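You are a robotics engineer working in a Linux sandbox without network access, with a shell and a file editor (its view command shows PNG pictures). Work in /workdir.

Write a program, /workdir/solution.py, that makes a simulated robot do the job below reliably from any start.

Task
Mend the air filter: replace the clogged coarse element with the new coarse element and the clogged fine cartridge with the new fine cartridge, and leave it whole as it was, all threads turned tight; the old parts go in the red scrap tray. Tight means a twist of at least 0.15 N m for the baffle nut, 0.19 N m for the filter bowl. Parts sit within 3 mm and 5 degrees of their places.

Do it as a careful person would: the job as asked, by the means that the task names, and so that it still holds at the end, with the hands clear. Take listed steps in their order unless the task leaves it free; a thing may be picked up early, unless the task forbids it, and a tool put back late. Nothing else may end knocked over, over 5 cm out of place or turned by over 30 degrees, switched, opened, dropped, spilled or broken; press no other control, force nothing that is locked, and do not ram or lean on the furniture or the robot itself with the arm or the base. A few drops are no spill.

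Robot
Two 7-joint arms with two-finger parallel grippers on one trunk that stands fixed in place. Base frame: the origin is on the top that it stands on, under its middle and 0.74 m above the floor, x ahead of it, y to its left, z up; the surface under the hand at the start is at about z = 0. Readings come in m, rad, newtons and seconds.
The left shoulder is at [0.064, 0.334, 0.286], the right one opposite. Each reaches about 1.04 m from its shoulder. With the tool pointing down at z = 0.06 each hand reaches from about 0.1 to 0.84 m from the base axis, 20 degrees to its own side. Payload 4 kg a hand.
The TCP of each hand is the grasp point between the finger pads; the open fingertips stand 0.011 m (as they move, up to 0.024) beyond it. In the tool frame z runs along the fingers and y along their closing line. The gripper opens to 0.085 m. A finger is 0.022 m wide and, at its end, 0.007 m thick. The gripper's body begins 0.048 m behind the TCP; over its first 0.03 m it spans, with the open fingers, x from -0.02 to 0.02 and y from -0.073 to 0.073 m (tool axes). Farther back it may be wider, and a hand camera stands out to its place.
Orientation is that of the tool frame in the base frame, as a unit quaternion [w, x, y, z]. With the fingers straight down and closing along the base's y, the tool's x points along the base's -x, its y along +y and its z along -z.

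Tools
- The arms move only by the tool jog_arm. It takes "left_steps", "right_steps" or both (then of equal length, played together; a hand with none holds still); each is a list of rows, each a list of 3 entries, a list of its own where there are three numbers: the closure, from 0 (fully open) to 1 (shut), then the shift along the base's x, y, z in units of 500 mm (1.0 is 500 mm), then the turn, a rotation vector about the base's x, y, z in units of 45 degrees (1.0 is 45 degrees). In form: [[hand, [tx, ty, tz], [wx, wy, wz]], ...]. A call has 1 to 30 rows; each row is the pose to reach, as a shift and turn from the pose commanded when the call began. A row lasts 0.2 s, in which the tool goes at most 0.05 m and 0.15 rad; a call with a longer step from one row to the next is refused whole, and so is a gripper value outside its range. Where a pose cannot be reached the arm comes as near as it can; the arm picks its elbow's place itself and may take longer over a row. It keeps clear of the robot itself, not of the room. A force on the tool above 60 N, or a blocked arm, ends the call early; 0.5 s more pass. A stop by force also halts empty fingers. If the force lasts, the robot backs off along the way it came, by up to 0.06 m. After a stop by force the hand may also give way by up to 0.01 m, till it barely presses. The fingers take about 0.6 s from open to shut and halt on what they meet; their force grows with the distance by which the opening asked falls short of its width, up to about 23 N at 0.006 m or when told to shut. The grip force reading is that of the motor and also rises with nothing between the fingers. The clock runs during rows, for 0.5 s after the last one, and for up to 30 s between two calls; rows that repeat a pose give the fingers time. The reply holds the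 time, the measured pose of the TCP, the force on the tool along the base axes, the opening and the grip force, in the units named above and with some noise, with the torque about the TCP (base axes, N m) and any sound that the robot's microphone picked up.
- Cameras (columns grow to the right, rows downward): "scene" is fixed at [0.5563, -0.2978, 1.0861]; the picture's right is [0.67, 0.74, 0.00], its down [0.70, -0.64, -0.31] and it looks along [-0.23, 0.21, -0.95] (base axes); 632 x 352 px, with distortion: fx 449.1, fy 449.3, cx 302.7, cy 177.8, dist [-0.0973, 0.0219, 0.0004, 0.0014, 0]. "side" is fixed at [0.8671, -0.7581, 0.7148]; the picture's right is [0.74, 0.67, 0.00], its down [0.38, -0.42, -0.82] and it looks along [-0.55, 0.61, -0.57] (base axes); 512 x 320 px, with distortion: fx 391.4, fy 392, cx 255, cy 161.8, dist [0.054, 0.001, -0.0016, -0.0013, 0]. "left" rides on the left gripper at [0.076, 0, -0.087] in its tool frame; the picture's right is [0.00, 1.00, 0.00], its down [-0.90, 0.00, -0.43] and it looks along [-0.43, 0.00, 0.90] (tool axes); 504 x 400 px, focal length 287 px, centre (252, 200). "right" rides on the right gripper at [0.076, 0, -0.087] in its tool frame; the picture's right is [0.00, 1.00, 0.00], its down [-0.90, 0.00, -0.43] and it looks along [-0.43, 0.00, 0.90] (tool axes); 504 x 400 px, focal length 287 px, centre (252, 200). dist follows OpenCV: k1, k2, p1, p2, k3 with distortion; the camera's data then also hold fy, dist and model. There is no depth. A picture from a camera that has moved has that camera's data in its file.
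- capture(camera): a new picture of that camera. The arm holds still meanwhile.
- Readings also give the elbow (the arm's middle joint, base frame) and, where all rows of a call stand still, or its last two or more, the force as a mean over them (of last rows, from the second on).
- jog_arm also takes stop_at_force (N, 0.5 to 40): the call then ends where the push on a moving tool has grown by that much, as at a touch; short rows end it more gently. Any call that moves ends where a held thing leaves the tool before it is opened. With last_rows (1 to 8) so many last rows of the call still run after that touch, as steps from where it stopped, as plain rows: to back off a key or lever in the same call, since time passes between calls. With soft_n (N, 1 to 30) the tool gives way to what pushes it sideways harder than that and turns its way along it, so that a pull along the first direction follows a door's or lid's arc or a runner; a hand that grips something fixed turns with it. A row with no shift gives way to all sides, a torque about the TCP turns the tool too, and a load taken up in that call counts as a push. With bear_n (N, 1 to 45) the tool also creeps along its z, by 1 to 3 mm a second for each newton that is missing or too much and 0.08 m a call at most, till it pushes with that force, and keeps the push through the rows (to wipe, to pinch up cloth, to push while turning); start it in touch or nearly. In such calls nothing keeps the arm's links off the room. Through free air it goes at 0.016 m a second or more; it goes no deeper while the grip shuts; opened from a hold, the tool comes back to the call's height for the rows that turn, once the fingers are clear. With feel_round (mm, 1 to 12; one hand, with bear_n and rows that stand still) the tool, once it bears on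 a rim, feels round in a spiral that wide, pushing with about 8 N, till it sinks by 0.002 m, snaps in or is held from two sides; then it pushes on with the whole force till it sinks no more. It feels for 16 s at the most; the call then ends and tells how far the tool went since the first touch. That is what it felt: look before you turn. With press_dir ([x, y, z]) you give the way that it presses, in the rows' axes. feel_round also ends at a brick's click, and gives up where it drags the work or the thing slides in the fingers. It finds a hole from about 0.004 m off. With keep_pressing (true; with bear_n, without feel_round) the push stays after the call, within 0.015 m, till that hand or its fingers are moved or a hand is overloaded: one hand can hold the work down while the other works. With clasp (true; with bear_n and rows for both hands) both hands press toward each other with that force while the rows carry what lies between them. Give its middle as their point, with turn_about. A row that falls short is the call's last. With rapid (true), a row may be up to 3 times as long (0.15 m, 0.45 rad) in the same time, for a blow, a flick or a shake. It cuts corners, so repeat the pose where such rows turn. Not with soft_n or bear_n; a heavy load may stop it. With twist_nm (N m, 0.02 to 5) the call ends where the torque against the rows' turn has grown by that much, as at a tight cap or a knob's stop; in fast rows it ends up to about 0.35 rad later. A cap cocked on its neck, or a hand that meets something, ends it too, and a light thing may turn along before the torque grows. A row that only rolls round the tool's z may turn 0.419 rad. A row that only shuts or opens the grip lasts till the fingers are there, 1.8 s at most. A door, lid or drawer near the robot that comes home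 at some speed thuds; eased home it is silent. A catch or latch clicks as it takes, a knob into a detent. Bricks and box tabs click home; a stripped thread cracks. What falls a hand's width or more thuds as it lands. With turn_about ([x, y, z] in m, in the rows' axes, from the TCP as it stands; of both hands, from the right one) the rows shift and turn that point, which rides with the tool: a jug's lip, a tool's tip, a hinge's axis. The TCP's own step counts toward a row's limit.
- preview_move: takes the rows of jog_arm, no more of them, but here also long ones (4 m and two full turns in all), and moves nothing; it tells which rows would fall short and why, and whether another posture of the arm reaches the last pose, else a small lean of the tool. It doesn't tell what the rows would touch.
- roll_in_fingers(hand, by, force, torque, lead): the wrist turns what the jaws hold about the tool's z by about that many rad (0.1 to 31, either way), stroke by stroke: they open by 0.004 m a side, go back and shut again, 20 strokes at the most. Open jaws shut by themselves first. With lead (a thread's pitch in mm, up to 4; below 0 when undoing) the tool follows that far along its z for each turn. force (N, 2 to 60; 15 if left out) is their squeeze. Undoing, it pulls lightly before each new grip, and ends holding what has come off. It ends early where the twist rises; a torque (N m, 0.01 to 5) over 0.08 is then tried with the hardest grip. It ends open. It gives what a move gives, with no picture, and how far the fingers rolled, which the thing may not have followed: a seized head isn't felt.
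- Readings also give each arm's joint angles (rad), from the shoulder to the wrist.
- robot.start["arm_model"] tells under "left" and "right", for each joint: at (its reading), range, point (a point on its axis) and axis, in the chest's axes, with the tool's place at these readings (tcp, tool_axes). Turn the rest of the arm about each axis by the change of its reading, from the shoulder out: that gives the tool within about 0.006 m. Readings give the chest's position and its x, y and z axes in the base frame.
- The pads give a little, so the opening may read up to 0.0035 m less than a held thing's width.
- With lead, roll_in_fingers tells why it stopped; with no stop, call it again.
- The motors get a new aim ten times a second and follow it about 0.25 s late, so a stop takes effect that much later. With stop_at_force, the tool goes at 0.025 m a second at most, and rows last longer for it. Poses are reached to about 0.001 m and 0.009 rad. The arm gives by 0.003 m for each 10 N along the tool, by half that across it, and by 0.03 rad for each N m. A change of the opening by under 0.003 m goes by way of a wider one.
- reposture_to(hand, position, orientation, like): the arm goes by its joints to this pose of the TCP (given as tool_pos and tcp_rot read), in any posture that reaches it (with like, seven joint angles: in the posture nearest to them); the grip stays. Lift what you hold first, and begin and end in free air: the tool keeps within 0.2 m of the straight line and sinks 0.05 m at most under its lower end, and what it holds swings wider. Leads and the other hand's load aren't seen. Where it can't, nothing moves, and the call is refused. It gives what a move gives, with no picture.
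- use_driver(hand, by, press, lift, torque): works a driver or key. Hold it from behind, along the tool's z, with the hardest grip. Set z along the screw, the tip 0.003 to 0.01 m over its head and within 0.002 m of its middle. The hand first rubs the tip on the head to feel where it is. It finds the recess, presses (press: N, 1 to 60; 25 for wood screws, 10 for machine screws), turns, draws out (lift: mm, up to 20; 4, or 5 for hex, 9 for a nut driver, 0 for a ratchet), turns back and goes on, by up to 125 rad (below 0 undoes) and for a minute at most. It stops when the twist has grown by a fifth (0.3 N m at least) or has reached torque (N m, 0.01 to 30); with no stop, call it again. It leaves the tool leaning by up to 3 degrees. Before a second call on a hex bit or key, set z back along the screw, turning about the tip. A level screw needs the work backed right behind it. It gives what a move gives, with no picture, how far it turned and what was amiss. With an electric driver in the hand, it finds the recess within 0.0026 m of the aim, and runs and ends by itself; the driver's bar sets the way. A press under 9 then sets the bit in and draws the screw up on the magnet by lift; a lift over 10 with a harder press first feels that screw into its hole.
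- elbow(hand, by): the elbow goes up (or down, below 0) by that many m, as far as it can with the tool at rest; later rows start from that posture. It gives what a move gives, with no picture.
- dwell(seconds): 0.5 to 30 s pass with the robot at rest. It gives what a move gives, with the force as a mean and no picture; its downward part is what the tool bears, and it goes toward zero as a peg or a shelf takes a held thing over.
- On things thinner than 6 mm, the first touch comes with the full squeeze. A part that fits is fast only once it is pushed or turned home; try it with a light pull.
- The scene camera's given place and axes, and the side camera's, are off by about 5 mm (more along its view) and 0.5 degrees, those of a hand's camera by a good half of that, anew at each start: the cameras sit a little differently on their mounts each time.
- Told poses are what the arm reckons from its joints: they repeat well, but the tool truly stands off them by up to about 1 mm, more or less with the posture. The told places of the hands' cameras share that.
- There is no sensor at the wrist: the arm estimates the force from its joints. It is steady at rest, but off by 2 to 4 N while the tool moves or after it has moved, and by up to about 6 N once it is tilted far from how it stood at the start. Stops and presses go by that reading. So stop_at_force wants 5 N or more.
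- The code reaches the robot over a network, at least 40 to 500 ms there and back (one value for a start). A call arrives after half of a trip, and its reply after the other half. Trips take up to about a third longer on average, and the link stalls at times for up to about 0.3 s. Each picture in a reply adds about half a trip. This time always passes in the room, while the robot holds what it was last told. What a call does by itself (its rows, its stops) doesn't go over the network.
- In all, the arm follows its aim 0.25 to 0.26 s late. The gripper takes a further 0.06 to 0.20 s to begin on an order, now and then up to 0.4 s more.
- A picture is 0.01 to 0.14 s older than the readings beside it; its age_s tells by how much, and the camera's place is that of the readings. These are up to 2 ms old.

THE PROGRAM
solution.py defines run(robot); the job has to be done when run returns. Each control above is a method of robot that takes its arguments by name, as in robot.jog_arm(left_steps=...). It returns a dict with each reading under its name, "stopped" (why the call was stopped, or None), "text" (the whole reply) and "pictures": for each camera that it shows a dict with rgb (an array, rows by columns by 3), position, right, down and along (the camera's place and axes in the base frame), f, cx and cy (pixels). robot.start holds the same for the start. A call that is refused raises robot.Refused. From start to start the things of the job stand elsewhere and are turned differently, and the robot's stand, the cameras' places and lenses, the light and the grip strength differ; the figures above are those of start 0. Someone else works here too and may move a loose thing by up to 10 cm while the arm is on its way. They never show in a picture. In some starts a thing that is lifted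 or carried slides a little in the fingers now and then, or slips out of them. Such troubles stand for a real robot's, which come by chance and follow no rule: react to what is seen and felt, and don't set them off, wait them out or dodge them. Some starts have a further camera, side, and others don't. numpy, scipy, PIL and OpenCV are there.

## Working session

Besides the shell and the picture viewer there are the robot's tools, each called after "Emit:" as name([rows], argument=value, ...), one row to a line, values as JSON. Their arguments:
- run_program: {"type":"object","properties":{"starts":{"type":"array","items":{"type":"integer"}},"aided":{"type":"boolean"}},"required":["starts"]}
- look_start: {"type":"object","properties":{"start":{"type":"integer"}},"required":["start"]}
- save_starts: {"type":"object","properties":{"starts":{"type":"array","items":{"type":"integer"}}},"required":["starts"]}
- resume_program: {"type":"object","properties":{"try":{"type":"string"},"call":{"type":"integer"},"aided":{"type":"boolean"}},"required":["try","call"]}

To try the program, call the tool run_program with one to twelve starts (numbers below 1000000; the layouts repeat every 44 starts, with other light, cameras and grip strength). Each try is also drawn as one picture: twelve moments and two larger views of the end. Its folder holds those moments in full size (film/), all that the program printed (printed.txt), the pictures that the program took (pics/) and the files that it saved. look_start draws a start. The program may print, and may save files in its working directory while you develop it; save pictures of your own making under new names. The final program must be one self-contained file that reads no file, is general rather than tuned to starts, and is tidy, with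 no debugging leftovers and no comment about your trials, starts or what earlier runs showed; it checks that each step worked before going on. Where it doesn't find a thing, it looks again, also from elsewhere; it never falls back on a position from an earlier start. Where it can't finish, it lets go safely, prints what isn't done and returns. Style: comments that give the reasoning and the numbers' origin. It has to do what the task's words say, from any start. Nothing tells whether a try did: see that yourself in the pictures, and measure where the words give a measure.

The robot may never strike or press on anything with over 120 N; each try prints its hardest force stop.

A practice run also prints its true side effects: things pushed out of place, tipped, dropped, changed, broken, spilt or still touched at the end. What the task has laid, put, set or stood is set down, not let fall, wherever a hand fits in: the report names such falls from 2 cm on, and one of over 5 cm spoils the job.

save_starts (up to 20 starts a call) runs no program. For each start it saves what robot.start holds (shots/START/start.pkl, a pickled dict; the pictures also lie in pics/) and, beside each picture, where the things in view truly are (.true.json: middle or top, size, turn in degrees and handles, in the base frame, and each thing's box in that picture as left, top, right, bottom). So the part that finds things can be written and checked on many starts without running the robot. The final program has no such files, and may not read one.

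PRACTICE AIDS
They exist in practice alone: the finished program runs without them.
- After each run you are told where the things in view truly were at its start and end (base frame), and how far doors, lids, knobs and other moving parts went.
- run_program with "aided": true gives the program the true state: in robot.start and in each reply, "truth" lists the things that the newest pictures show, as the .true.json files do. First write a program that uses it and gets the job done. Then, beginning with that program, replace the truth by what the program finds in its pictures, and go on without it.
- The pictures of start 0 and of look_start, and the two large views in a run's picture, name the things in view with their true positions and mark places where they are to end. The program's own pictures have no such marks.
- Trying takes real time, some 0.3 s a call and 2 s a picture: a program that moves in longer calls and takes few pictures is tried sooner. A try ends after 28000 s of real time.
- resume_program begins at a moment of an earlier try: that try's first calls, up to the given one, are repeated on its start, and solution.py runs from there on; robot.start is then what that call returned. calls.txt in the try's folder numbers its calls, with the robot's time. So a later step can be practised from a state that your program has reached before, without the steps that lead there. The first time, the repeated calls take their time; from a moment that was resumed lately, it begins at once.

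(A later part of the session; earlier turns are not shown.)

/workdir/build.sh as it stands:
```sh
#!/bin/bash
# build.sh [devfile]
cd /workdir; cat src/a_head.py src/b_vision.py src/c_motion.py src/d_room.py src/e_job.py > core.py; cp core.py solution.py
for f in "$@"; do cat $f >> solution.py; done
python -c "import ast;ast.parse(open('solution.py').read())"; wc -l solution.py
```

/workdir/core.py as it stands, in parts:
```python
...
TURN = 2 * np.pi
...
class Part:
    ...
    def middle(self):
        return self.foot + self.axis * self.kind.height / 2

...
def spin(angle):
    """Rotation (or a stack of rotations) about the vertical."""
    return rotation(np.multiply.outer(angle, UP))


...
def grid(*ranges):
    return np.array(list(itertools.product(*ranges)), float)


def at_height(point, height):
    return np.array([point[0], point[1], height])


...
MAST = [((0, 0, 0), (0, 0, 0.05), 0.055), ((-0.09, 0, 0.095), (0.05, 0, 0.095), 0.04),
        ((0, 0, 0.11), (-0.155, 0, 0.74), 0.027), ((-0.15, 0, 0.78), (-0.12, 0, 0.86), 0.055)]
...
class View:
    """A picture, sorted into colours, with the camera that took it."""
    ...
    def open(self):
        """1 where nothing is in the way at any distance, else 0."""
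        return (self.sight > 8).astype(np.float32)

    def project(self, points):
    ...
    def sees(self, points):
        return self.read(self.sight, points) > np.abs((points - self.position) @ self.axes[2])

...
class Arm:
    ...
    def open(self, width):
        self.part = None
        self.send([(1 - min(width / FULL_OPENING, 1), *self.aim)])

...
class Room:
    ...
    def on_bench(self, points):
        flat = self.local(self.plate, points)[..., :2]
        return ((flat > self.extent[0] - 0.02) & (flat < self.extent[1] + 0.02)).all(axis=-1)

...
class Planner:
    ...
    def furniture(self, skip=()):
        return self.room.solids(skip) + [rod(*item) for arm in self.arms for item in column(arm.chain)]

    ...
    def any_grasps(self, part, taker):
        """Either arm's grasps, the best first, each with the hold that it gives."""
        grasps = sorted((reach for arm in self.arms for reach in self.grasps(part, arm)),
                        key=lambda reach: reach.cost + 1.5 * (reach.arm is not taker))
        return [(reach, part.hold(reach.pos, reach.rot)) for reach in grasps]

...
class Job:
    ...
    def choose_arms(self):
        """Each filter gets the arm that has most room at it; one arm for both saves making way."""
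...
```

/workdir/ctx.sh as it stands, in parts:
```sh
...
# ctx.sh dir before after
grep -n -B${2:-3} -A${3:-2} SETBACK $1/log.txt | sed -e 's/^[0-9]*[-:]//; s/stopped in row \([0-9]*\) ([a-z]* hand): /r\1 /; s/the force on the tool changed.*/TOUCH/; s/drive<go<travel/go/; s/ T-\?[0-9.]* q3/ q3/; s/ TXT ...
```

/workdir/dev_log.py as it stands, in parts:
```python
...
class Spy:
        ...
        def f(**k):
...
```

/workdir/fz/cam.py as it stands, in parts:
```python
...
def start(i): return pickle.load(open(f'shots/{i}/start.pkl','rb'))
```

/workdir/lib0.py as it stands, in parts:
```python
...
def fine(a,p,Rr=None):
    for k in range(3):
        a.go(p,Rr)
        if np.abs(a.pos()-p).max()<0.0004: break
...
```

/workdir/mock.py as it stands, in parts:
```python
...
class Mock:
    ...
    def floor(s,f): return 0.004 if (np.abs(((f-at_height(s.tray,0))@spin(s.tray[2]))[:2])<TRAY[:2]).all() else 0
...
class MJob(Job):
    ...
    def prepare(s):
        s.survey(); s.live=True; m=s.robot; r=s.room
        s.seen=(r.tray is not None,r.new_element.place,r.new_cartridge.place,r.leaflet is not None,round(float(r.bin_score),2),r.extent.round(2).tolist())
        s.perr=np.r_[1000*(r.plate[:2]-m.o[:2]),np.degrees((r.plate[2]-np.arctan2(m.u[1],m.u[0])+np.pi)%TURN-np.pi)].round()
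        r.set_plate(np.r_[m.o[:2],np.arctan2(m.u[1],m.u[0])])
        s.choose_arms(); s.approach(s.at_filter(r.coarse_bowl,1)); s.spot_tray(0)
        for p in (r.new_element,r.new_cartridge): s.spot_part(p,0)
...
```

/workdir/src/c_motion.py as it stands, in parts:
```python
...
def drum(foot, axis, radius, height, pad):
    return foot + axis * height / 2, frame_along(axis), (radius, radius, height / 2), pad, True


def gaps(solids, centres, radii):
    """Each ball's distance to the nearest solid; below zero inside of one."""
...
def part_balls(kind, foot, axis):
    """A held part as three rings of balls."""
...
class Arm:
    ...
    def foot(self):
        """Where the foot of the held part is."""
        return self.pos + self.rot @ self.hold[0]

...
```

```bash
cd /workdir && awk '/^DROP fine/,0' runs/031_start2206/log.txt | cut -c1-170 | grep -v "capture {" | sed -e 's/drive<go<//' -e 's/F(.*T[-0-9.]*//' | head -60
```

```text
DROP fine filter's bowl [0.177 0.035 0.194]
SETBACK the fine filter's bowl slipped out of the fingers
RECOVER
197  604.1 recover<recover dwell {'seconds': 2}
198  605.2 jog_arm<open<recover<recover r p(0.1767 0.0350 0.1937) y-0.10 tl0.006 o0.0496  q3 0.04 q7 1.80 n1
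199  606.4 jog_arm<probe<rise<recover r p(0.1767 0.0349 0.2101) y-0.10 tl0.004 o0.0496  q3 0.04 q7 1.80 n1
   SPOT fine filter's bowl right False False true ([0.335, 0.159, 0.025], 92) err False
   SPOT fine filter's bowl scene [0.143 0.031 0.088] [0.17 0.99 0.  ] true ([0.335, 0.159, 0.025], 92) err [-192. -128.   62.]
202  612.3 travel<visit r:repo p(0.1145 0.0587 0.1606) y-0.79 tl0.501 o0.0496  q3 -0.03 q7 0.53
203  613.0 jog_arm<glide<drive<go r p(0.1149 0.0588 0.1594) y-0.78 tl0.500 o0.0496  q3 -0.03 q7 0.53 n1
   SPOT fine filter's bowl right False False true ([0.335, 0.159, 0.025], 92) err False
   SPOT fine filter's bowl scene False False true ([0.335, 0.159, 0.025], 92) err False
   SPOT fine filter's bowl side [0.333 0.155 0.026] [ 0.13 -0.99  0.  ] true ([0.335, 0.159, 0.025], 92) err [-2. -4.  0.]
206  617.5 travel<visit r:repo p(0.2489 0.0693 0.1900) y-1.57 tl0.003 o0.0496  q3 -0.00 q7 0.45
207  618.5 travel<visit r:repo p(0.2490 0.0699 0.1593) y-1.57 tl0.002 o0.0496  q3 -0.01 q7 0.44
208  619.3 jog_arm<glide<drive<go r p(0.2483 0.0693 0.1606) y-1.57 tl0.000 o0.0496  q3 -0.01 q7 0.44 n1
   SPOT fine filter's bowl right False False true ([0.335, 0.159, 0.025], 92) err False
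   SPOT fine filter's bowl side [ 0.341 -0.224  0.047] [0. 0. 1.] true ([0.335, 0.159, 0.025], 92) err [   6. -383.   22.]
210  622.4 jog_arm<travel r p(0.3410 -0.0244 0.2508) y-1.57 tl0.498 o0.0496  q3 0.09 q7 0.56 n6
   SPOT fine filter's bowl right [ 0.339 -0.218  0.047] [0. 0. 1.] true ([0.335, 0.159, 0.025], 92) err [   4. -377.   22.]
STEP scrap ['clogged cartridge']
212  623.9 jog_arm<open<approach<take_off r p(0.3407 -0.0244 0.2509) y-1.57 tl0.499 o0.0456  q3 0.09 q7 0.56 n1
213  625.7 jog_arm<travel r p(0.1495 0.0276 0.1592) y-1.38 tl0.000 o0.0456  q3 -0.13 q7 0.38 n6
214  626.5 jog_arm<glide<drive<go r p(0.1507 0.0291 0.1568) y-1.37 tl0.000 o0.0456  q3 -0.13 q7 0.39 n1
215  627.2 jog_arm<glide<drive<go r p(0.1507 0.0276 0.1581) y-1.38 tl0.003 o0.0456  q3 -0.13 q7 0.39 n1
216  629.8 jog_arm<probe<descend<take_off r p(0.1509 0.0280 0.1067) y-1.38 tl0.000 o0.0456  q3 -0.12 q7 0.36 n2
217  631.0 jog_arm<shut<take_off<scrap r p(0.1509 0.0279 0.1067) y-1.38 tl0.002 o0.0275  q3 -0.12 q7 0.36 n1
218  633.7 jog_arm<probe<take_off<scrap r p(0.1504 0.0275 0.1589) y-1.38 tl0.000 o0.0275  q3 -0.14 q7 0.38 n3
219  636.2 jog_arm<travel r p(0.1610 -0.1195 0.1045) y-1.57 tl0.161 o0.0275  q3 -0.02 q7 0.27 n8
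221  637.5 jog_arm<travel r p(0.1561 -0.1198 0.1044) y-1.57 tl0.164 o0.0275  q3 -0.03 q7 0.26 n1
222  640.7 jog_arm<probe<lower<touch_down r p(0.1556 -0.1200 0.0505) y-1.57 tl0.160 o0.0275 OP stopped in row 4 (right hand): the fo
223  641.8 jog_arm<open<let_go<touch_down r p(0.1556 -0.1200 0.0504) y-1.57 tl0.160 o0.0444  q3 -0.01 q7 0.22 n1
224  642.8 jog_arm<glide<let_go<touch_down r p(0.1556 -0.1197 0.1048) y-1.57 tl0.156 o0.0444  q3 -0.05 q7 0.26 n2
   SPOT clogged cartridge right [ 0.156 -0.135  0.032] [0. 0. 1.] true ([0.157, -0.132, 0.032], 0) err [-1. -3. -1.]
STEP fit ['new cartridge']
226  643.9 jog_arm<open<approach<fetch r p(0.1554 -0.1202 0.1046) y-1.57 tl0.160 o0.0524  q3 -0.05 q7 0.26 n1
227  648.8 jog_arm<travel r p(0.1686 0.2298 0.1387) y2.84 tl0.006 o0.0524  q3 0.30 q7 -1.51 n21
228  649.6 jog_arm<travel r p(0.1652 0.2451 0.1354) y2.74 tl0.006 o0.0524  q3 0.32 q7 -1.61 n1
   SPOT new cartridge right [0.168 0.248 0.028] [0. 0. 1.] true ([0.166, 0.246, 0.028], 0) err [ 2.  2. -1.]
230  651.5 travel<approach r:repo p(0.2604 0.2524 0.1110) y2.68 tl0.147 o0.0524  q3 0.09 q7 -1.67
231  654.3 travel<approach r:repo p(0.1677 0.2478 0.1349) y2.17 tl0.004 o0.0524  q3 0.00 q7 -2.36
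232  655.0 jog_arm<glide<drive<go r p(0.1684 0.2478 0.1348) y2.16 tl0.004 o0.0524  q3 0.01 q7 -2.37 n1
233  659.2 jog_arm<probe<descend<grasp r p(0.1682 0.2477 0.0444) y2.16 tl0.004 o0.0524  q3 0.01 q7 -2.36 n3
234  660.4 jog_arm<shut<grasp<fetch r p(0.1682 0.2478 0.0445) y2.16 tl0.004 o0.0275  q3 0.01 q7 -2.36 n1
235  664.2 jog_arm<regrip<grasp<fetch r p(0.1679 0.2481 0.0445) y-2.56 tl0.006 o0.0275  q3 -0.39 q7 -1.06 n11
236  665.6 jog_arm<glide<grasp<fetch r p(0.1689 0.2475 0.1046) y-2.56 tl0.003 o0.0275  q3 -0.41 q7 -1.03 n4
237  668.2 jog_arm<make_way l p(-0.1486 0.6942 0.4405) y0.56 tl0.003 o0.0417  q3 0.37 q7 -1.51 n6
238  670.6 travel<insert r:repo p(0.1510 0.0277 0.2478) y-2.74 tl0.004 o0.0275  q3 -0.03 q7 -0.93
239  672.2 travel<insert r:repo p(0.1505 0.0275 0.1576) y-2.74 tl0.004 o0.0275  q3 -0.04 q7 -0.94
240  673.0 jog_arm<glide<drive<go r p(0.1508 0.0293 0.1589) y-2.75 tl0.006 o0.0275  q3 -0.04 q7 -0.95 n1
241  676.0 jog_arm<probe<lower<insert r p(0.1502 0.0286 0.1066) y-2.75 tl0.004 o0.0275 OP stopped in row 4 (right hand): the force
242  677.8 jog_arm<press<fit r p(0.1502 0.0288 0.1065) y-2.75 tl0.003 o0.0275  q3 -0.04 q7 -0.95 n6
243  678.5 jog_arm<press<fit r p(0.1502 0.0287 0.1066) y-2.75 tl0.004 o0.0275  q3 -0.04 q7 -0.95 n1
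244  680.1 jog_arm<open<let_go<fit r p(0.1502 0.0287 0.1065) y-2.75 tl0.004 o0.0464  q3 -0.04 q7 -0.95 n1
245  681.2 jog_arm<glide<let_go<fit r p(0.1504 0.0284 0.1560) y-2.75 tl0.006 o0.0464  q3 -0.05 q7 -0.95 n2
246  682.0 jog_arm<glide<let_go<fit r p(0.1504 0.0288 0.1581) y-2.75 tl0.006 o0.0464  q3 -0.05 q7 -0.95 n1
STEP fit ["fine filter's bowl"]
247  683.1 jog_arm<open<approach<fetch r p(0.1504 0.0288 0.1580) y-2.75 tl0.006 o0.0724  q3 -0.05 q7 -0.95 n1
248  685.5 jog_arm<travel r p(0.3388 -0.2179 0.1344) y-2.55 tl0.002 o0.0724  q3 0.04 q7 0.23 n9
   SPOT fine filter's bowl right [ 0.34  -0.217  0.047] [0. 0. 1.] true ([0.335, 0.159, 0.025], 92) err [   5. -376.   22.]
```

```bash
cd /workdir && awk '/STEP fit \["coarse/,0' runs/031_start2201/log.txt | cut -c1-170 | grep -v "capture {" | sed -e 's/drive<go<//' -e 's/F(.*T[-0-9.]*//' | head -75
```

```text
STEP fit ["coarse filter's bowl"]
334  898.7 jog_arm<open<approach<fetch l p(0.2002 -0.1215 0.1969) y0.47 tl0.002 o0.0730  q3 -0.37 q7 1.23 n1
335  901.6 jog_arm<travel l p(0.3400 0.2204 0.1346) y1.38 tl0.004 o0.0730  q3 -0.07 q7 1.36 n11
   SPOT coarse filter's bowl left [0.34  0.222 0.047] [0. 0. 1.] true ([0.34, 0.22, 0.047], 0) err [0. 2. 0.]
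337  902.7 jog_arm<travel l p(0.3410 0.2214 0.1344) y1.37 tl0.002 o0.0730  q3 -0.07 q7 1.37 n1
338  906.6 jog_arm<probe<descend<grasp l p(0.3400 0.2211 0.0540) y1.37 tl0.000 o0.0730  q3 -0.05 q7 1.33 n3
339  908.3 jog_arm<shut<grasp<fetch l p(0.3401 0.2211 0.0541) y1.37 tl0.000 o0.0486  q3 -0.05 q7 1.33 n1
340  912.5 jog_arm<regrip<grasp<fetch l p(0.3399 0.2216 0.0542) y2.95 tl0.003 o0.0483  q3 0.37 q7 0.32 n11
341  913.7 jog_arm<glide<grasp<fetch l p(0.3400 0.2217 0.1144) y2.95 tl0.003 o0.0483  q3 0.53 q7 0.15 n3
342  916.5 travel<insert l:repo p(0.2256 0.0024 0.1843) y2.59 tl0.008 o0.0000 OP stopped (left hand): the held thing left th
SETBACK the coarse filter's bowl slipped out of the fingers
RECOVER
343  919.1 recover<recover dwell {'seconds': 2}
344  920.5 jog_arm<open<recover<recover l p(0.2263 0.0033 0.1843) y2.59 tl0.009 o0.0498  q3 0.05 q7 -0.52 n1
345  922.2 jog_arm<probe<rise<recover l p(0.2262 0.0037 0.2096) y2.59 tl0.009 o0.0498  q3 0.04 q7 -0.52 n1
   SPOT coarse filter's bowl left False False true ([0.466, -0.612, 0.025], 92) err False
   SPOT coarse filter's bowl scene False False true ([0.466, -0.612, 0.025], 92) err False
   SPOT coarse filter's bowl side [0.131 0.11  0.026] [-0.3  -0.95  0.  ] true ([0.466, -0.612, 0.025], 92) err [-335.  722.    0.]
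349  926.6 jog_arm<travel l p(0.1036 0.1394 0.1598) y2.36 tl0.002 o0.0498  q3 -0.10 q7 -0.55 n6
350  927.5 jog_arm<glide<drive<go l p(0.1026 0.1368 0.1598) y2.36 tl0.002 o0.0498  q3 -0.11 q7 -0.56 n1
   SPOT coarse filter's bowl left False False true ([0.466, -0.612, 0.025], 92) err False
   SPOT coarse filter's bowl side [0.032 0.11  0.026] [-0.96  0.27  0.  ] true ([0.466, -0.612, 0.025], 92) err [-434.  722.    0.]
352  931.0 jog_arm<travel l p(0.0607 0.1376 0.1600) y1.57 tl0.000 o0.0498  q3 -0.22 q7 0.02 n8
   SPOT coarse filter's bowl left False False true ([0.466, -0.612, 0.025], 92) err False
   SPOT coarse filter's bowl side False False true ([0.466, -0.612, 0.025], 92) err False
354  936.5 jog_arm<travel r p(0.2523 -0.1392 0.3000) y2.88 tl0.002 o0.0410  q3 -0.48 q7 -0.99 n14
355  937.4 jog_arm<glide<drive<go r p(0.2504 -0.1390 0.2997) y2.88 tl0.003 o0.0410  q3 -0.48 q7 -0.99 n1
   SPOT coarse filter's bowl right False False true ([0.466, -0.612, 0.025], 92) err False
357  943.1 make_way<travel r:repo p(0.1122 -0.5236 0.4408) y0.23 tl0.003 o0.0414  q3 0.01 q7 -1.60
358  943.9 jog_arm<glide<drive<go r p(0.1113 -0.5232 0.4397) y0.22 tl0.006 o0.0410  q3 0.01 q7 -1.61 n1
359  946.6 jog_arm<travel l p(0.3429 0.0472 0.3005) y2.36 tl0.006 o0.0498  q3 0.22 q7 0.06 n10
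   SPOT coarse filter's bowl left False False true ([0.466, -0.612, 0.025], 92) err False
   SPOT coarse filter's bowl scene False False true ([0.466, -0.612, 0.025], 92) err False
   SPOT coarse filter's bowl side [0.218 0.254 0.026] [0.75 0.66 0.  ] true ([0.466, -0.612, 0.025], 92) err [-248.  866.    0.]
363  951.4 jog_arm<travel l p(0.2173 0.2138 0.1595) y-3.14 tl0.006 o0.0498  q3 0.28 q7 -0.64 n8
   SPOT coarse filter's bowl left False False true ([0.466, -0.612, 0.025], 92) err False
   SPOT coarse filter's bowl side [0.257 0.328 0.026] [0.28 0.96 0.  ] true ([0.466, -0.612, 0.025], 92) err [-209.  940.    0.]
365  955.1 jog_arm<travel l p(0.2571 0.2884 0.1598) y-2.36 tl0.002 o0.0498  q3 0.46 q7 -1.00 n8
   SPOT coarse filter's bowl left False False true ([0.466, -0.612, 0.025], 92) err False
   SPOT coarse filter's bowl side [0.24  0.306 0.047] [0. 0. 1.] true ([0.466, -0.612, 0.025], 92) err [-226.  918.   22.]
367  958.6 travel<visit l:repo p(0.2407 0.2663 0.1598) y-2.36 tl0.002 o0.0498  q3 0.11 q7 -1.12
368  959.6 jog_arm<glide<drive<go l p(0.2401 0.2652 0.1599) y-2.36 tl0.002 o0.0498  q3 0.11 q7 -1.13 n1
   SPOT coarse filter's bowl left False False true ([0.466, -0.612, 0.025], 92) err False
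   SPOT coarse filter's bowl side False False true ([0.466, -0.612, 0.025], 92) err False
370  966.1 jog_arm<travel r p(0.4592 -0.3306 0.2993) y2.09 tl0.002 o0.0410  q3 -0.64 q7 -1.23 n19
   SPOT coarse filter's bowl right False False true ([0.466, -0.612, 0.025], 92) err False
372  970.0 make_way<travel r:repo p(0.1111 -0.5235 0.4400) y0.23 tl0.003 o0.0410  q3 0.01 q7 -1.60
373  971.6 jog_arm<glide<drive<go r p(0.1119 -0.5229 0.4402) y0.23 tl0.006 o0.0410  q3 0.01 q7 -1.60 n1
374  974.8 jog_arm<travel l p(0.4484 -0.0598 0.3000) y-1.83 tl0.004 o0.0498  q3 0.08 q7 -2.06 n12
   SPOT coarse filter's bowl left False False true ([0.466, -0.612, 0.025], 92) err False
   SPOT coarse filter's bowl scene False False true ([0.466, -0.612, 0.025], 92) err False
   SPOT coarse filter's bowl side False False true ([0.466, -0.612, 0.025], 92) err False
378  979.0 jog_arm<make_way l p(0.4240 0.1202 0.4404) y-2.06 tl0.004 o0.0498  q3 0.07 q7 -1.58 n7
379  983.9 jog_arm<travel r p(0.3186 -0.2649 0.3116) y2.29 tl0.006 o0.0410  q3 -0.69 q7 -0.99 n21
380  985.1 jog_arm<travel r p(0.3088 -0.2266 0.2993) y2.49 tl0.003 o0.0410  q3 -0.76 q7 -0.95 n2
   SPOT coarse filter's bowl right False False true ([0.466, -0.612, 0.025], 92) err False
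382  988.7 make_way<travel r:repo p(0.1114 -0.5232 0.4398) y0.22 tl0.004 o0.0410  q3 0.02 q7 -1.60
383  989.6 jog_arm<glide<drive<go r p(0.1112 -0.5229 0.4408) y0.22 tl0.006 o0.0410  q3 0.01 q7 -1.61 n1
384  993.0 jog_arm<travel l p(0.2499 0.5213 0.3000) y-1.31 tl0.000 o0.0498  q3 0.57 q7 -1.11 n14
   SPOT coarse filter's bowl left False False true ([0.466, -0.612, 0.025], 92) err False
   SPOT coarse filter's bowl scene False False true ([0.466, -0.612, 0.025], 92) err False
   SPOT coarse filter's bowl side False False true ([0.466, -0.612, 0.025], 92) err False
388  997.0 jog_arm<travel r p(-0.0435 -0.5789 0.3001) y0.13 tl0.004 o0.0410  q3 0.45 q7 -1.10 n6
   SPOT coarse filter's bowl right False False true ([0.466, -0.612, 0.025], 92) err False
390 1000.9 make_way<travel r:repo p(-0.1881 -0.5182 0.3286) y-0.62 tl0.075 o0.0414  q3 0.18 q7 -1.28
391 1002.7 make_way<travel r:repo p(-0.3046 -0.5403 0.3398) y-1.08 tl0.002 o0.0410  q3 0.09 q7 -1.57
392 1003.6 jog_arm<glide<drive<go r p(-0.3034 -0.5397 0.3396) y-1.08 tl0.002 o0.0410  q3 0.09 q7 -1.57 n1
393 1007.6 travel<visit l:repo p(0.6101 0.3300 0.2991) y-3.14 tl0.004 o0.0498  q3 0.01 q7 0.01
394 1008.5 jog_arm<glide<drive<go l p(0.6101 0.3297 0.3008) y3.14 tl0.006 o0.0498  q3 0.01 q7 0.00 n1
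   SPOT coarse filter's bowl left False False true ([0.466, -0.612, 0.025], 92) err False
   SPOT coarse filter's bowl scene False False true ([0.466, -0.612, 0.025], 92) err False
   SPOT coarse filter's bowl side False False true ([0.466, -0.612, 0.025], 92) err False
398 1016.5 jog_arm<travel l p(0.0949 -0.0790 0.3034) y1.66 tl0.003 o0.0498  q3 -0.54 q7 -0.16 n21
399 1017.4 jog_arm<travel l p(0.0604 -0.0706 0.3008) y1.57 tl0.003 o0.0498  q3 -0.58 q7 -0.16 n1
   SPOT coarse filter's bowl left False False true ([0.466, -0.612, 0.025], 92) err False
```

```bash
cd /workdir && cat > rp.py <<'E'
"""replay of spot samples"""
import os; os.environ['OMP_NUM_THREADS']='1'; os.environ['OPENBLAS_NUM_THREADS']='1'
import pickle,glob,sys,numpy as np,cam,core
from core import *
NAMES = {'new element': 'new coarse element', 'new cartridge': 'new fine cartridge', 'clogged element': 'clogged coarse element', 'clogged cartridge': 'clogged fine cartridge', 'baffle nut': 'baffle nut'}
class R:
    def __init__(s,i): s.start=cam.start(i)
_jobs={}
def load(f):
    d=pickle.load(open(f,'rb')); lay=int(f.split('start')[1].split('/')[0])%44
    job=Job(R(lay)); room=job.room
    for k,v in d['room'].items(): setattr(room,k,v)
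    room.coarse.centre,room.fine.centre=d['centres']
    for p,q in zip(room.parts,d['parts']):
        for k,v in q.items(): setattr(p,k,v)
    part=next(p for p in room.parts if p.name==d['part'])
    job.choose_arms() if '--arms' in sys.argv else None
    view=View(d['picture']); view.position=d['position']; view.sight=d['sight'].astype(np.float32)
    name=NAMES.get(part.name,'filter bowl'); ts=[t for t in d['truth'] if t['name']==name and 'centre' in t]
    if name=='filter bowl':
        o=room.fine_bowl if part is room.coarse_bowl else room.coarse_bowl
        ts=[t for t in ts if o.foot is None or np.linalg.norm(o.middle-t['centre'])>0.03]
    return job,part,view,d,(ts[0] if ts else None)
def visible(view,t):
    if not t or t['centre'][2]<-0.1: return False
    c=np.array(t['centre']); p=view.project(c); h,w=view.sight.shape
    return bool(15<p[0]<w-15 and 15<p[1]<h-15 and view.sees(c+0.012*grid((-1,1),(-1,1),[0])).all())
def one(f):
    job,part,view,d,t=load(f); vis=visible(view,t)
    fits=list(job.fits(part,view,d['near'])); best=max(fits,key=lambda x:x[0],default=(0,None,None))
    mid=lambda x:x[1]+x[2]*part.kind.height/2
    good=max([x[0] for x in fits if t and np.linalg.norm((mid(x)-t['centre'])[:2])<0.02],default=-1)
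    if best[0]>=0.6: res='TP' if t and np.linalg.norm((mid(best)-t['centre'])[:2])<0.02 else 'FP'
    else: res='FN' if vis else 'TN'
    return f,d['camera'],d['call'],part.name,res,round(float(best[0]),2),round(float(good),2),t and t['centre'],t and t.get('tilt'),vis,None if best[1] is None else mid(best).round(3).tolist()
def files(pat='runs/0*'): return sorted(glob.glob(pat+'/spot_*.pkl'))
if __name__=='__main__':
    import multiprocessing,collections
    with multiprocessing.Pool(2) as P: res=P.map(one,files(sys.argv[1] if len(sys.argv)>1 else 'runs/0*'))
    pickle.dump(res,open('/tmp/rp.pkl','wb'))
    c=collections.defaultdict(collections.Counter)
    for r in res: c[(r[3].split()[-1] if 'bowl' in r[3] else r[3], 'hand' if r[1] in('left','right') else 'fixed')][r[4]]+=1
    for k in sorted(c): print(k,dict(c[k]))
E
cat > rv.py <<'E'
"""crops of replay results: rv.py KIND [hand|fixed|all] [name] [skip]"""
import sys,pickle,cv2,numpy as np,rp
res=pickle.load(open('/tmp/rp.pkl','rb')); kind=sys.argv[1]; cams=sys.argv[2] if len(sys.argv)>2 else 'all'; name=sys.argv[3] if len(sys.argv)>3 else ''; skip=int(sys.argv[4]) if len(sys.argv)>4 else 0
sel=[r for r in res if r[4]==kind and name in r[3] and (cams=='all' or (cams=='hand')==(r[1] in('left','right')))]
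print(len(sel)); tiles=[]
for r in sel[skip:skip+32]:
    job,part,view,d,t=rp.load(r[0]); c=np.array(r[10] if kind=='FP' else r[7]); p=view.project(c)
    s=max(24,int(0.075*view.focal[0]/np.linalg.norm(c-view.position))); img=d['picture']['rgb'][...,::-1].copy()
    img[cv2.morphologyEx((view.sight<8).astype(np.uint8),cv2.MORPH_GRADIENT,np.ones((2,2),np.uint8))>0]=(255,0,255)
    img=cv2.copyMakeBorder(img,400,400,400,400,0); x,y=np.clip(p,-200,800).astype(int)+400
    tile=cv2.resize(img[y-s:y+s,x-s:x+s],(200,200),interpolation=cv2.INTER_CUBIC)
    for k,txt in enumerate((r[0].split('/')[1][1:].replace('_start','_')+' '+r[0][-7:-4],'%s %.2f/%.2f'%(r[1][:2],r[5],r[6]))): cv2.putText(tile,txt,(2,12+14*k),0,0.42,(0,255,255),1)
    tiles.append(tile)
while len(tiles)%8: tiles.append(np.zeros((200,200,3),np.uint8))
cv2.imwrite('v/m.png',np.vstack([np.hstack(tiles[i:i+8]) for i in range(0,len(tiles),8)]))
E
./build.sh >/dev/null; ls runs/031*/spot_*.pkl | wc -l; time python rp.py; python rv.py FN
```

```text
224
('baffle nut', 'fixed') {'TP': 1}
('baffle nut', 'hand') {'TP': 8, 'FN': 1}
('bowl', 'fixed') {'FN': 9, 'FP': 17, 'TN': 6, 'TP': 2}
('bowl', 'hand') {'TN': 27, 'FN': 3, 'FP': 6, 'TP': 6}
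('clogged cartridge', 'hand') {'TP': 12}
('clogged element', 'fixed') {'TP': 1}
('clogged element', 'hand') {'FN': 1, 'TP': 9}
('new cartridge', 'fixed') {'TP': 1, 'TN': 48}
('new cartridge', 'hand') {'FN': 1, 'TP': 8, 'TN': 48}
('new element', 'hand') {'TP': 9}
15
real	0m19.897s
user	0m32.137s
sys	0m2.933s
```

View /workdir/v/m.png

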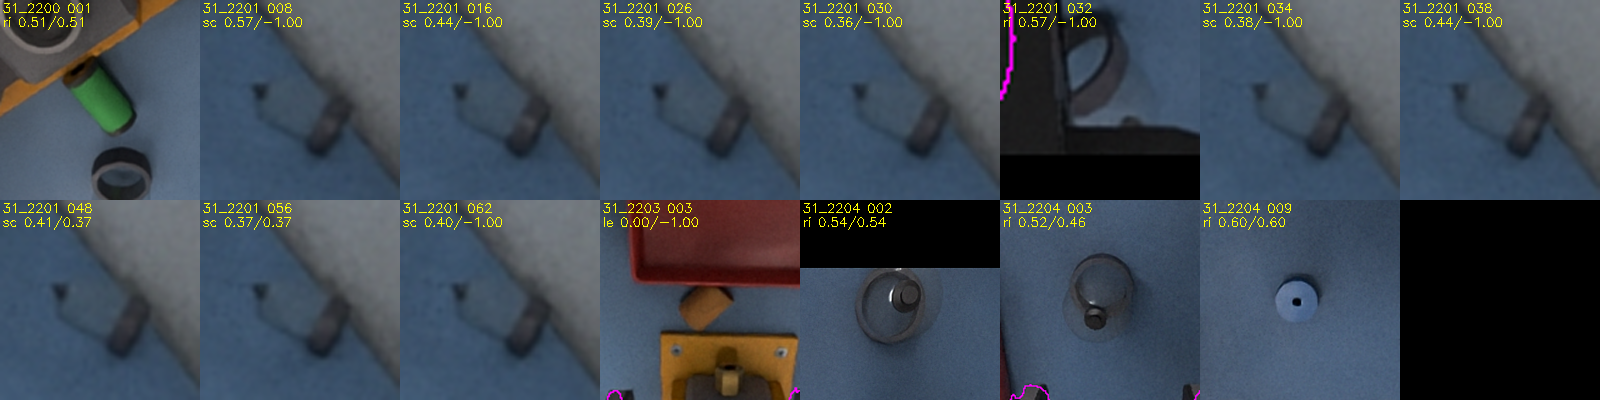

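```bash
cd /workdir && cat t_map.py; sed -n 80,200p mock.py; cat fuzz.py
```

```text
import sys,fuzz,core,mock
from core import *
def draw(j,part,title):
    xs=np.arange(-0.3,0.3,0.002); c=part.middle
    P=np.stack(np.meshgrid(c[0]+xs,c[1]-xs),-1); im=np.full(P.shape[:2]+(3,),255,np.uint8)
    sol=j.planner.solids(j.arms[0],(part,))+[rod(*it) for it in column(j.arms[0].chain)]
    for z,col in ((0.25,(235,220,220)),(0.1,(220,180,180)),(0.05,(150,150,220)),(0.02,(110,110,110)),(0.003,(60,60,60))):
        g=gaps(sol,np.dstack([P,np.full(P.shape[:2],z)]),0)
        im[(g<0)&((im[...,0]>=220)|(z>0.04))]=col
    im[gaps([drum(part.foot,part.axis,part.kind.radius,part.kind.height,0)],np.dstack([P,np.full(P.shape[:2],c[2])]),0)<0]=(0,160,0)
    cv2.putText(im,title,(3,12),0,0.4,(0,0,255)); return im
ims=[]
class Stop(BaseException): pass
def att(j,step,part): 
    ims.append(draw(j,part,'%s %s g%d'%(cur,part.name[:18],len(j.planner.any_grasps(part,j.arms[0]))))); raise Stop
mock.MJob.attempt=att
for cur in eval(sys.argv[1]):
    try: fuzz.trial(*cur)
    except Stop: pass
while len(ims)%5: ims.append(ims[0]*0)
cv2.imwrite('v/m.png',np.vstack([np.hstack(ims[k:k+5]) for k in range(0,len(ims),5)]))
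                    if foot[2]<z:
                        p=p+(z-foot[2])*UP
                        if stop_at_force: stop='the force on the tool changed by as much as was asked'
                P['foot']=p+R@H[1]
            s.ik(h,p,R); s.grip(h,c); s.t+=abs(s.op[h]-o)*12
            s.log.append((h,s.q['left'].copy(),s.q['right'].copy()))
            if stop: s.aim[h]=s.pose(h); return s.reply(stop)
        s.aim[h]=[p,R] if np.linalg.norm(s.pose(h)[0]-tg[-1][1])<0.0001 else list(tg[-1][1:])
        return s.reply()
    def reposture_to(s,hand,position,orientation,like):
        s.q[hand]=np.array(like); s.aim[hand]=s.pose(hand); s.t+=5; s.repost+=1
        if s.held[hand]: p,R=s.aim[hand]; s.held[hand][0]['foot']=p+R@s.held[hand][1]; s.held[hand][0]['axis']=R@s.held[hand][2]
        return s.reply()
    def roll_in_fingers(s,hand,by,force,torque):
        s.grip(hand,1); P=s.held[hand][0]; P['rise']-=by*P['kind'].pitch/TURN; s.t+=16; s.grip(hand,0.3); t=P['rise']<=0; P['rise']=max(P['rise'],0); s.aim[hand]=s.pose(hand)
        return s.reply('the twist at the wrist rose to the torque asked for' if t else None)
    def dwell(s,seconds): s.t+=seconds; return s.reply()
    def capture(s,camera): s.t+=0.5; return dict(pictures={camera:s.start['pictures'][camera]})
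Room.note_clutter=lambda *a: None
class MJob(Job):
    live=False
    def view(s,c,p):
        if not s.live: s.V=getattr(s,'V',{}); s.V[c]=super().view(c,p)
        return s.V[c]
    def prepare(s):
        s.survey(); s.live=True; m=s.robot; r=s.room
        s.seen=(r.tray is not None,r.new_element.place,r.new_cartridge.place,r.leaflet is not None,round(float(r.bin_score),2),r.extent.round(2).tolist())
        s.perr=np.r_[1000*(r.plate[:2]-m.o[:2]),np.degrees((r.plate[2]-np.arctan2(m.u[1],m.u[0])+np.pi)%TURN-np.pi)].round()
        r.set_plate(np.r_[m.o[:2],np.arctan2(m.u[1],m.u[0])])
        s.choose_arms(); s.approach(s.at_filter(r.coarse_bowl,1)); s.spot_tray(0)
        for p in (r.new_element,r.new_cartridge): s.spot_part(p,0)
    def spot_tray(s,v):
        if not s.live: return super().spot_tray(v)
        s.room.tray=s.robot.tray.copy(); return True
    def look_around(s,reach,skip=None): return s
    def shows(s,p): return True
    def look(s,c): s.robot.t+=0.5; return s.V['scene']
    def check_tray(s,v): pass
    def spot_part(s,part,v,near=0):
        if not s.live: return super().spot_part(part,v,near)
        part.foot=s.robot.P[part.name]['foot'].copy(); part.axis=s.robot.P[part.name]['axis'].copy(); part.sure=True
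        if part.kind.reversible and part.axis[2]<-0.5: part.turn_over()
        part.place="tray" if s.room.in_tray(part.middle) else "bench"; return True
    def attempt(s,step,*a):
        t=s.robot.t; c=time.process_time(); ok=super().attempt(step,*a); s.times=getattr(s,'times',[])+[(round(s.robot.t-t),round(time.process_time()-c))]; return ok
if __name__=='__main__':
    for i in eval(sys.argv[1]):
        m=Mock(i); j=MJob(m); c=time.process_time()
        try: j.run()
        except Exception: traceback.print_exc()
        print('==',i,'t %.0f calls %d cpu %.0f q3 %.2f rep %d'%(m.t,m.n,time.process_time()-c,m.maxq3,m.repost),[x.arm and x.arm.side for x in (j.room.coarse,j.room.fine)],getattr(j,'perr',0),getattr(j,'seen',0),getattr(j,'times',0) if len(sys.argv)>2 else '',flush=True)
import signal,sys,time,traceback,os,io,contextlib
from mock import *
def _al(*a): raise TimeoutError('cpu')
signal.signal(signal.SIGALRM,_al)
def trial(i,seed,verbose=False):
    rng=np.random.default_rng([i,seed]); m=Mock(i); j=MJob(m); r=j.room
    j.prepare()
    for P in (r.coarse,r.fine): P.felt=True
    # state: take bowl(s) off quickly, without moving
    name=rng.choice(['new element','new cartridge','clogged element','clogged cartridge','baffle nut',"coarse filter's bowl"],p=[.22,.22,.14,.14,.14,.14])
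    part=[p for p in r.parts if p.name==name][0]; k=part.kind
    off=[r.coarse_bowl]+([r.fine_bowl] if 'cartridge' in name else [])+([r.nut] if 'element' in name else [])
    for p in off:
        if p is part: continue
        pts=j.planner.handy_spots(p,p.station.arm,p.station.arm)[0]; p.place='bench'; p.foot=pts[0].copy(); m.P[p.name].update(foot=pts[0].copy(),on=0)
    if name=='new element': r.old_element.place='tray'; r.old_element.foot=at_height(r.tray,0.004); m.P['clogged element'].update(foot=r.old_element.foot.copy(),on=0)
    if name=='new cartridge': r.old_cartridge.place='tray'; r.old_cartridge.foot=at_height(r.tray,0.004); m.P['clogged cartridge'].update(foot=r.old_cartridge.foot.copy(),on=0)
    part.place='lost'
    sol=[(a,b,c,0.0 if d<0.02 else d,e) for a,b,c,d,e in j.planner.solids(j.arms[0])+[rod(*it) for it in column(j.arms[0].chain)]]
    mode=rng.choice(['lying','stand','flip'],p=[.8,.1,.1]) if k is not NUT else rng.choice(['lying','stand'],p=[.25,.75])
    touch=rng.random()<0.35
    def pose(xy,h):
        a=spin(h)[:,0] if mode=='lying' else UP*(-1 if mode=='flip' and k is CARTRIDGE else 1)
        z=r.floor(at_height(xy,0))+(k.radius if mode=='lying' else k.height/2)
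        return at_height(xy,z)-a*k.height/2,a
    def gap(xy,h):
        f,a=pose(xy,h); b=part_balls(k,f,a); g=gaps(sol,b[:,:3],b[:,3]).min()
        return g
    while True:
        xy=m.o[:2]+rng.normal(size=2)*0.16; h=rng.uniform(0,TURN)
        if not r.on_bench(at_height(xy,0)) or r.floor(at_height(xy,0))>0.0045 or gap(xy,h)<0.002: continue
        if touch:
            d=spin(h+np.pi/2)[:2,0]; n=0
            while gap(xy+0.002*d,h)>0 and n<100: xy=xy+0.002*d; n+=1
            if n==100 or not r.on_bench(at_height(xy,0)) or r.floor(at_height(xy,0))>0.0045: continue
        break
    f,a=pose(xy,h); m.P[name].update(foot=f,axis=a,on=0); j.spot_part(part,0); part.fallen=True
    loc=r.local(r.plate,part.middle)[:2].round(2); t0=m.t; c0=time.process_time(); out=io.StringIO()
    with contextlib.redirect_stdout(out):
        signal.alarm(90)
        try: ok=j.attempt(j.scrap if 'clogged' in name else j.fit,part)
        except Exception: ok=False; traceback.print_exc(file=out)
    signal.alarm(0); P=m.P[name]; good=ok and ('clogged' in name or P['axis'][2]>0.99 or (k.reversible and P['axis'][2]<-0.99))
    lines=out.getvalue().strip().split('\n') if out.getvalue() else []
    print('OK ' if good else 'BAD',i,seed,name,mode,'touch' if touch else '',part.place,'xy',xy.round(3),'h %.2f'%h,'uv',loc,'t %.0f cpu %.0f'%(m.t-t0,time.process_time()-c0),'fall %.3f'%max(m.falls+[0]),'grips',m.grips,'nset',len(lines),(lines[0][:80]+' | '+lines[-1][:80]) if lines else '',flush=True)
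    if verbose: print(out.getvalue())
    return j,m
if __name__=='__main__':
    for i,s in eval(sys.argv[1]): trial(i,s,len(sys.argv)>2)
```

```bash
cd /workdir && cat > roll.py <<'E'
"""where rolled parts end, and whether they can be got at"""
import sys,pickle,collections,multiprocessing,io,contextlib
from mock import *
def setup(i):
    m=Mock(i); j=MJob(m); j.prepare(); r=j.room
    for P in (r.coarse,r.fine): P.felt=True
    for p in (r.new_element,r.new_cartridge): p.place='lost'
    r.coarse_bowl.place=r.nut.place=r.old_element.place='lost'
    return m,j
def true_solids(j): return [(a,b,c,0.0 if d<0.02 else d,e) for a,b,c,d,e in j.planner.furniture()]
def sample(j,rng,part):
    r=j.room; k=part.kind; sol=true_solids(j)
    def pose(xy,h):
        a=spin(h)[:,0]; return at_height(xy,r.floor(at_height(xy,0))+k.radius)-a*k.height/2,a
    def gap(xy,h): b=part_balls(k,*pose(xy,h)); return gaps(sol,b[:,:3],b[:,3]).min()
    while True:
        st=(r.coarse,r.fine)[rng.integers(2)].centre[:2]; b=rng.uniform(0,TURN); xy=st+rng.uniform(0.05,0.16)*spin(b)[:2,0]
        d=b+rng.normal()*0.8; h=d+np.pi/2+np.pi*rng.integers(2)
        if r.floor(at_height(xy,0))<0.01 and gap(xy,h)>0: break
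    step=0.003*spin(d)[:2,0]; touch=False
    for _ in range(int(rng.exponential(0.16)/0.003)):
        if not r.on_bench(at_height(xy+8*step,0)) and gap(xy+8*step,h)>0.02: return None
        if gap(xy+step,h)<0:
            touch=True
            for _ in range(rng.integers(0,25)):   # swings round against the obstacle
                o=max((gap(xy+step/2,h+e),e) for e in (-0.04,0.04))
                if o[0]<0: break
                xy,h=xy+step/2,h+o[1]
            xy=xy-rng.integers(0,4)*step*(rng.random()<0.5)
            break
        xy=xy+step
    return (*pose(xy,h),touch)
def work(i):
    with contextlib.redirect_stdout(io.StringIO()): m,j=setup(i)
    r=j.room; rng=np.random.default_rng(i); out=[]
    for part in (r.coarse_bowl,)*8+(r.new_cartridge,)*4+(r.new_element,)*4:
        s=sample(j,rng,part)
        if s is None: out.append((i,part.name,'off',None,None)); continue
        part.foot,part.axis,touch=s; part.place='bench'; part.fallen=True
        out.append((i,part.name,judge(j,part),part.foot.copy(),part.axis.copy())); part.place='lost'
    return out
def judge(j,part):
    g=j.planner.any_grasps(part,j.arms[0])
    if g: return 'ok' if g[0][0].cost<5 else 'tight'
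    if hasattr(j.planner,'drag') and j.planner.drag(part): return 'drag'
    return 'none'
if __name__=='__main__':
    with multiprocessing.Pool(2) as P: res=sum(P.map(work,range(44)),[])
    pickle.dump(res,open('/tmp/roll.pkl','wb')); c=collections.defaultdict(collections.Counter)
    for x in res: c[x[1]][x[2]]+=1
    for k in c: print(k,dict(c[k]))
E
cat > rollv.py <<'E'
import sys,pickle,roll
from roll import *
def draw(j,part,title):
    xs=np.arange(-0.2,0.2,0.002); c=part.middle
    P=np.stack(np.meshgrid(c[0]+xs,c[1]-xs),-1); im=np.full(P.shape[:2]+(3,),255,np.uint8)
    sol=j.planner.furniture((part,))
    for z,col in ((0.25,(235,220,220)),(0.1,(220,180,180)),(0.05,(150,150,220)),(0.02,(110,110,110)),(0.003,(60,60,60))):
        g=gaps(sol,np.dstack([P,np.full(P.shape[:2],z)]),0); im[(g<0)&((im[...,0]>=220)|(z>0.04))]=col
    im[gaps([drum(part.foot,part.axis,part.kind.radius,part.kind.height,0)],np.dstack([P,np.full(P.shape[:2],c[2])]),0)<0]=(0,160,0)
    cv2.putText(im,title,(3,12),0,0.4,(0,0,255)); im[:,-1]=im[-1]=0; return im
res=pickle.load(open('/tmp/roll.pkl','rb')); ims=[]; J={}
for n,(i,name,v,f,a) in enumerate(res):
    if v in sys.argv[1].split(',') and len(ims)<40:
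        if i not in J: J[i]=setup(i)[1]
        j=J[i]; part=next(p for p in j.room.parts if p.name==name); part.foot,part.axis=f,a
        ims.append(draw(j,part,'%d L%d %.2f %.2f'%(n,i,*part.middle[:2])))
while len(ims)%8: ims.append(ims[0]*0)
cv2.imwrite('v/m.png',np.vstack([np.hstack(ims[k:k+8]) for k in range(0,len(ims),8)]))
E
time python roll.py; python rollv.py none
```

```text
coarse filter's bowl {'tight': 16, 'ok': 229, 'none': 88, 'off': 19}
new cartridge {'off': 12, 'tight': 43, 'none': 9, 'ok': 112}
new element {'ok': 102, 'off': 19, 'tight': 38, 'none': 17}
real	1m23.576s
user	2m25.482s
sys	0m7.582s
```

View /workdir/v/m.png

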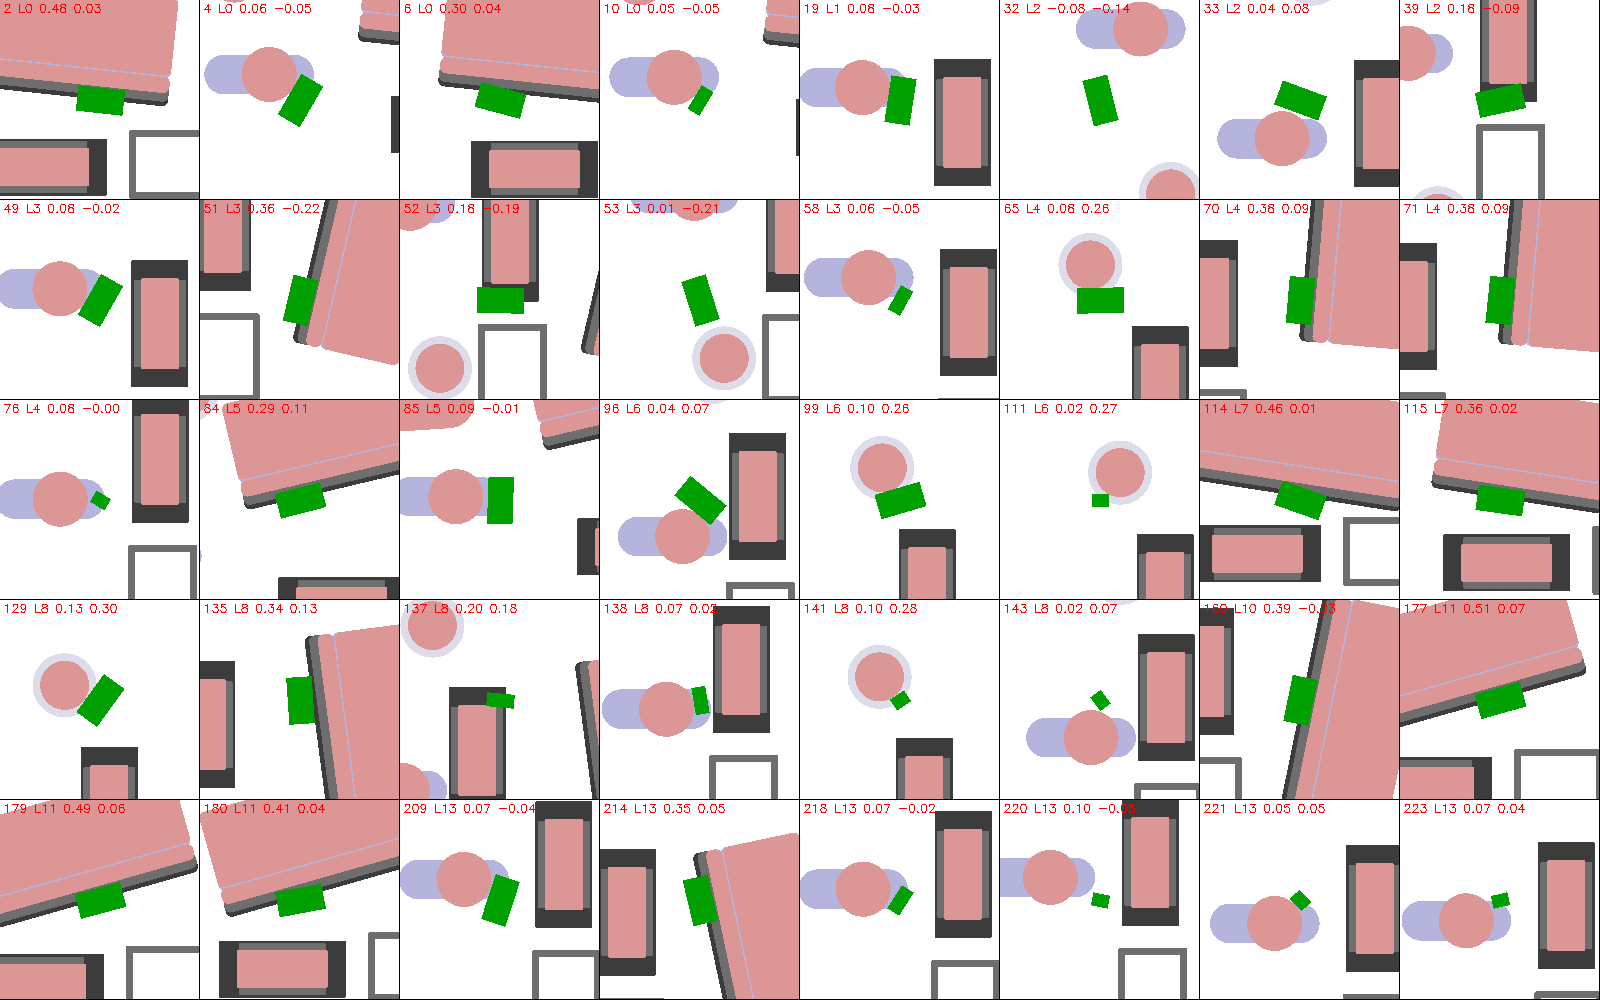

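```bash
cd /workdir && grep -h "TXT" runs/030_start32/log.txt | cut -c150-420 | head -3; cat > mastv.py <<'E'
import glob,json,cam,numpy as np,cv2,sys
from core import *
out=[]
fs=glob.glob('runs/03[01]_*/pics/*_left.png')+glob.glob('runs/03[01]_*/pics/*_right.png')+glob.glob('runs/029_*/pics/*_left.png')+glob.glob('runs/029_*/pics/*_right.png')
c=np.array([0,0,0.08]); cand=[]
for f in fs:
    j=json.load(open(f[:-4]+'.json')); p=np.array(j['position']); A=np.array([j['right'],j['down'],j['along']]); l=A@(c-p)
    if l[2]>0.05 and abs(l[0]/l[2])<0.6 and -0.55<l[1]/l[2]<0.1: cand.append((np.linalg.norm(l),np.arctan2(p[1],p[0]),p[2],f))
cand.sort(); pick=[]
for x in cand:
    if all(abs(x[1]-y[1])>0.35 or abs(x[2]-y[2])>0.1 for y in pick): pick.append(x)
tiles=[]
for x in pick[:6]:
    p=cam.load(x[3]); v=View(p); im=cv2.resize(p['rgb'][...,::-1],None,fx=2,fy=2); im=np.clip(im*1.6,0,255).astype(np.uint8); m=np.zeros(im.shape[:2],np.uint8)
    for a,b,r in MAST:
        for q in np.linspace(a,b,40):
            d=(q-v.position)@v.axes[2]
            if d>r+0.02: cv2.circle(m,tuple(int(t) for t in np.clip(2*v.project(q),-9999,9999)),int(2*v.focal[0]*r/d),1,-1)
    im[cv2.morphologyEx(m,cv2.MORPH_GRADIENT,np.ones((2,2),np.uint8))>0]=(0,255,255)
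    u=(2*v.project(c)).astype(int)+400; im=cv2.copyMakeBorder(im,400,400,400,400,0)[u[1]-250:u[1]+250,u[0]-260:u[0]+260].copy()
    cv2.putText(im,str(v.position.round(2)),(3,14),0,0.5,(0,255,0)); tiles.append(im); print(x)
while len(tiles)%3: tiles.append(tiles[0]*0)
cv2.imwrite('v/m.png',np.vstack([np.hstack(tiles[k:k+3]) for k in range(0,len(tiles),3)]))
E
python mastv.py
```

```text
the arm would meet the other arm; short by 0.012 m and 0.0 rad) right joints allow a turn about the tool's z of: [3.84, 0.0]
 the arm would meet the other arm; short by 0.011 m and 0.0 rad) right joints allow a turn about the tool's z of: [3.84, 0.0]
the arm would meet the other arm; short by 0.011 m and 0.0 rad) right joints allow a turn about the tool's z of: [3.84, 0.0]
(np.float64(0.3035277857484711), np.float64(0.4361722552551725), np.float64(0.2487), 'runs/031_start2201/pics/479_left.png')
(np.float64(0.3071353957832581), np.float64(1.9017692811160014), np.float64(0.3862), 'runs/030_start32/pics/328_left.png')
(np.float64(0.34537350678275136), np.float64(-1.186539820772471), np.float64(0.3869), 'runs/031_start2201/pics/451_left.png')
```

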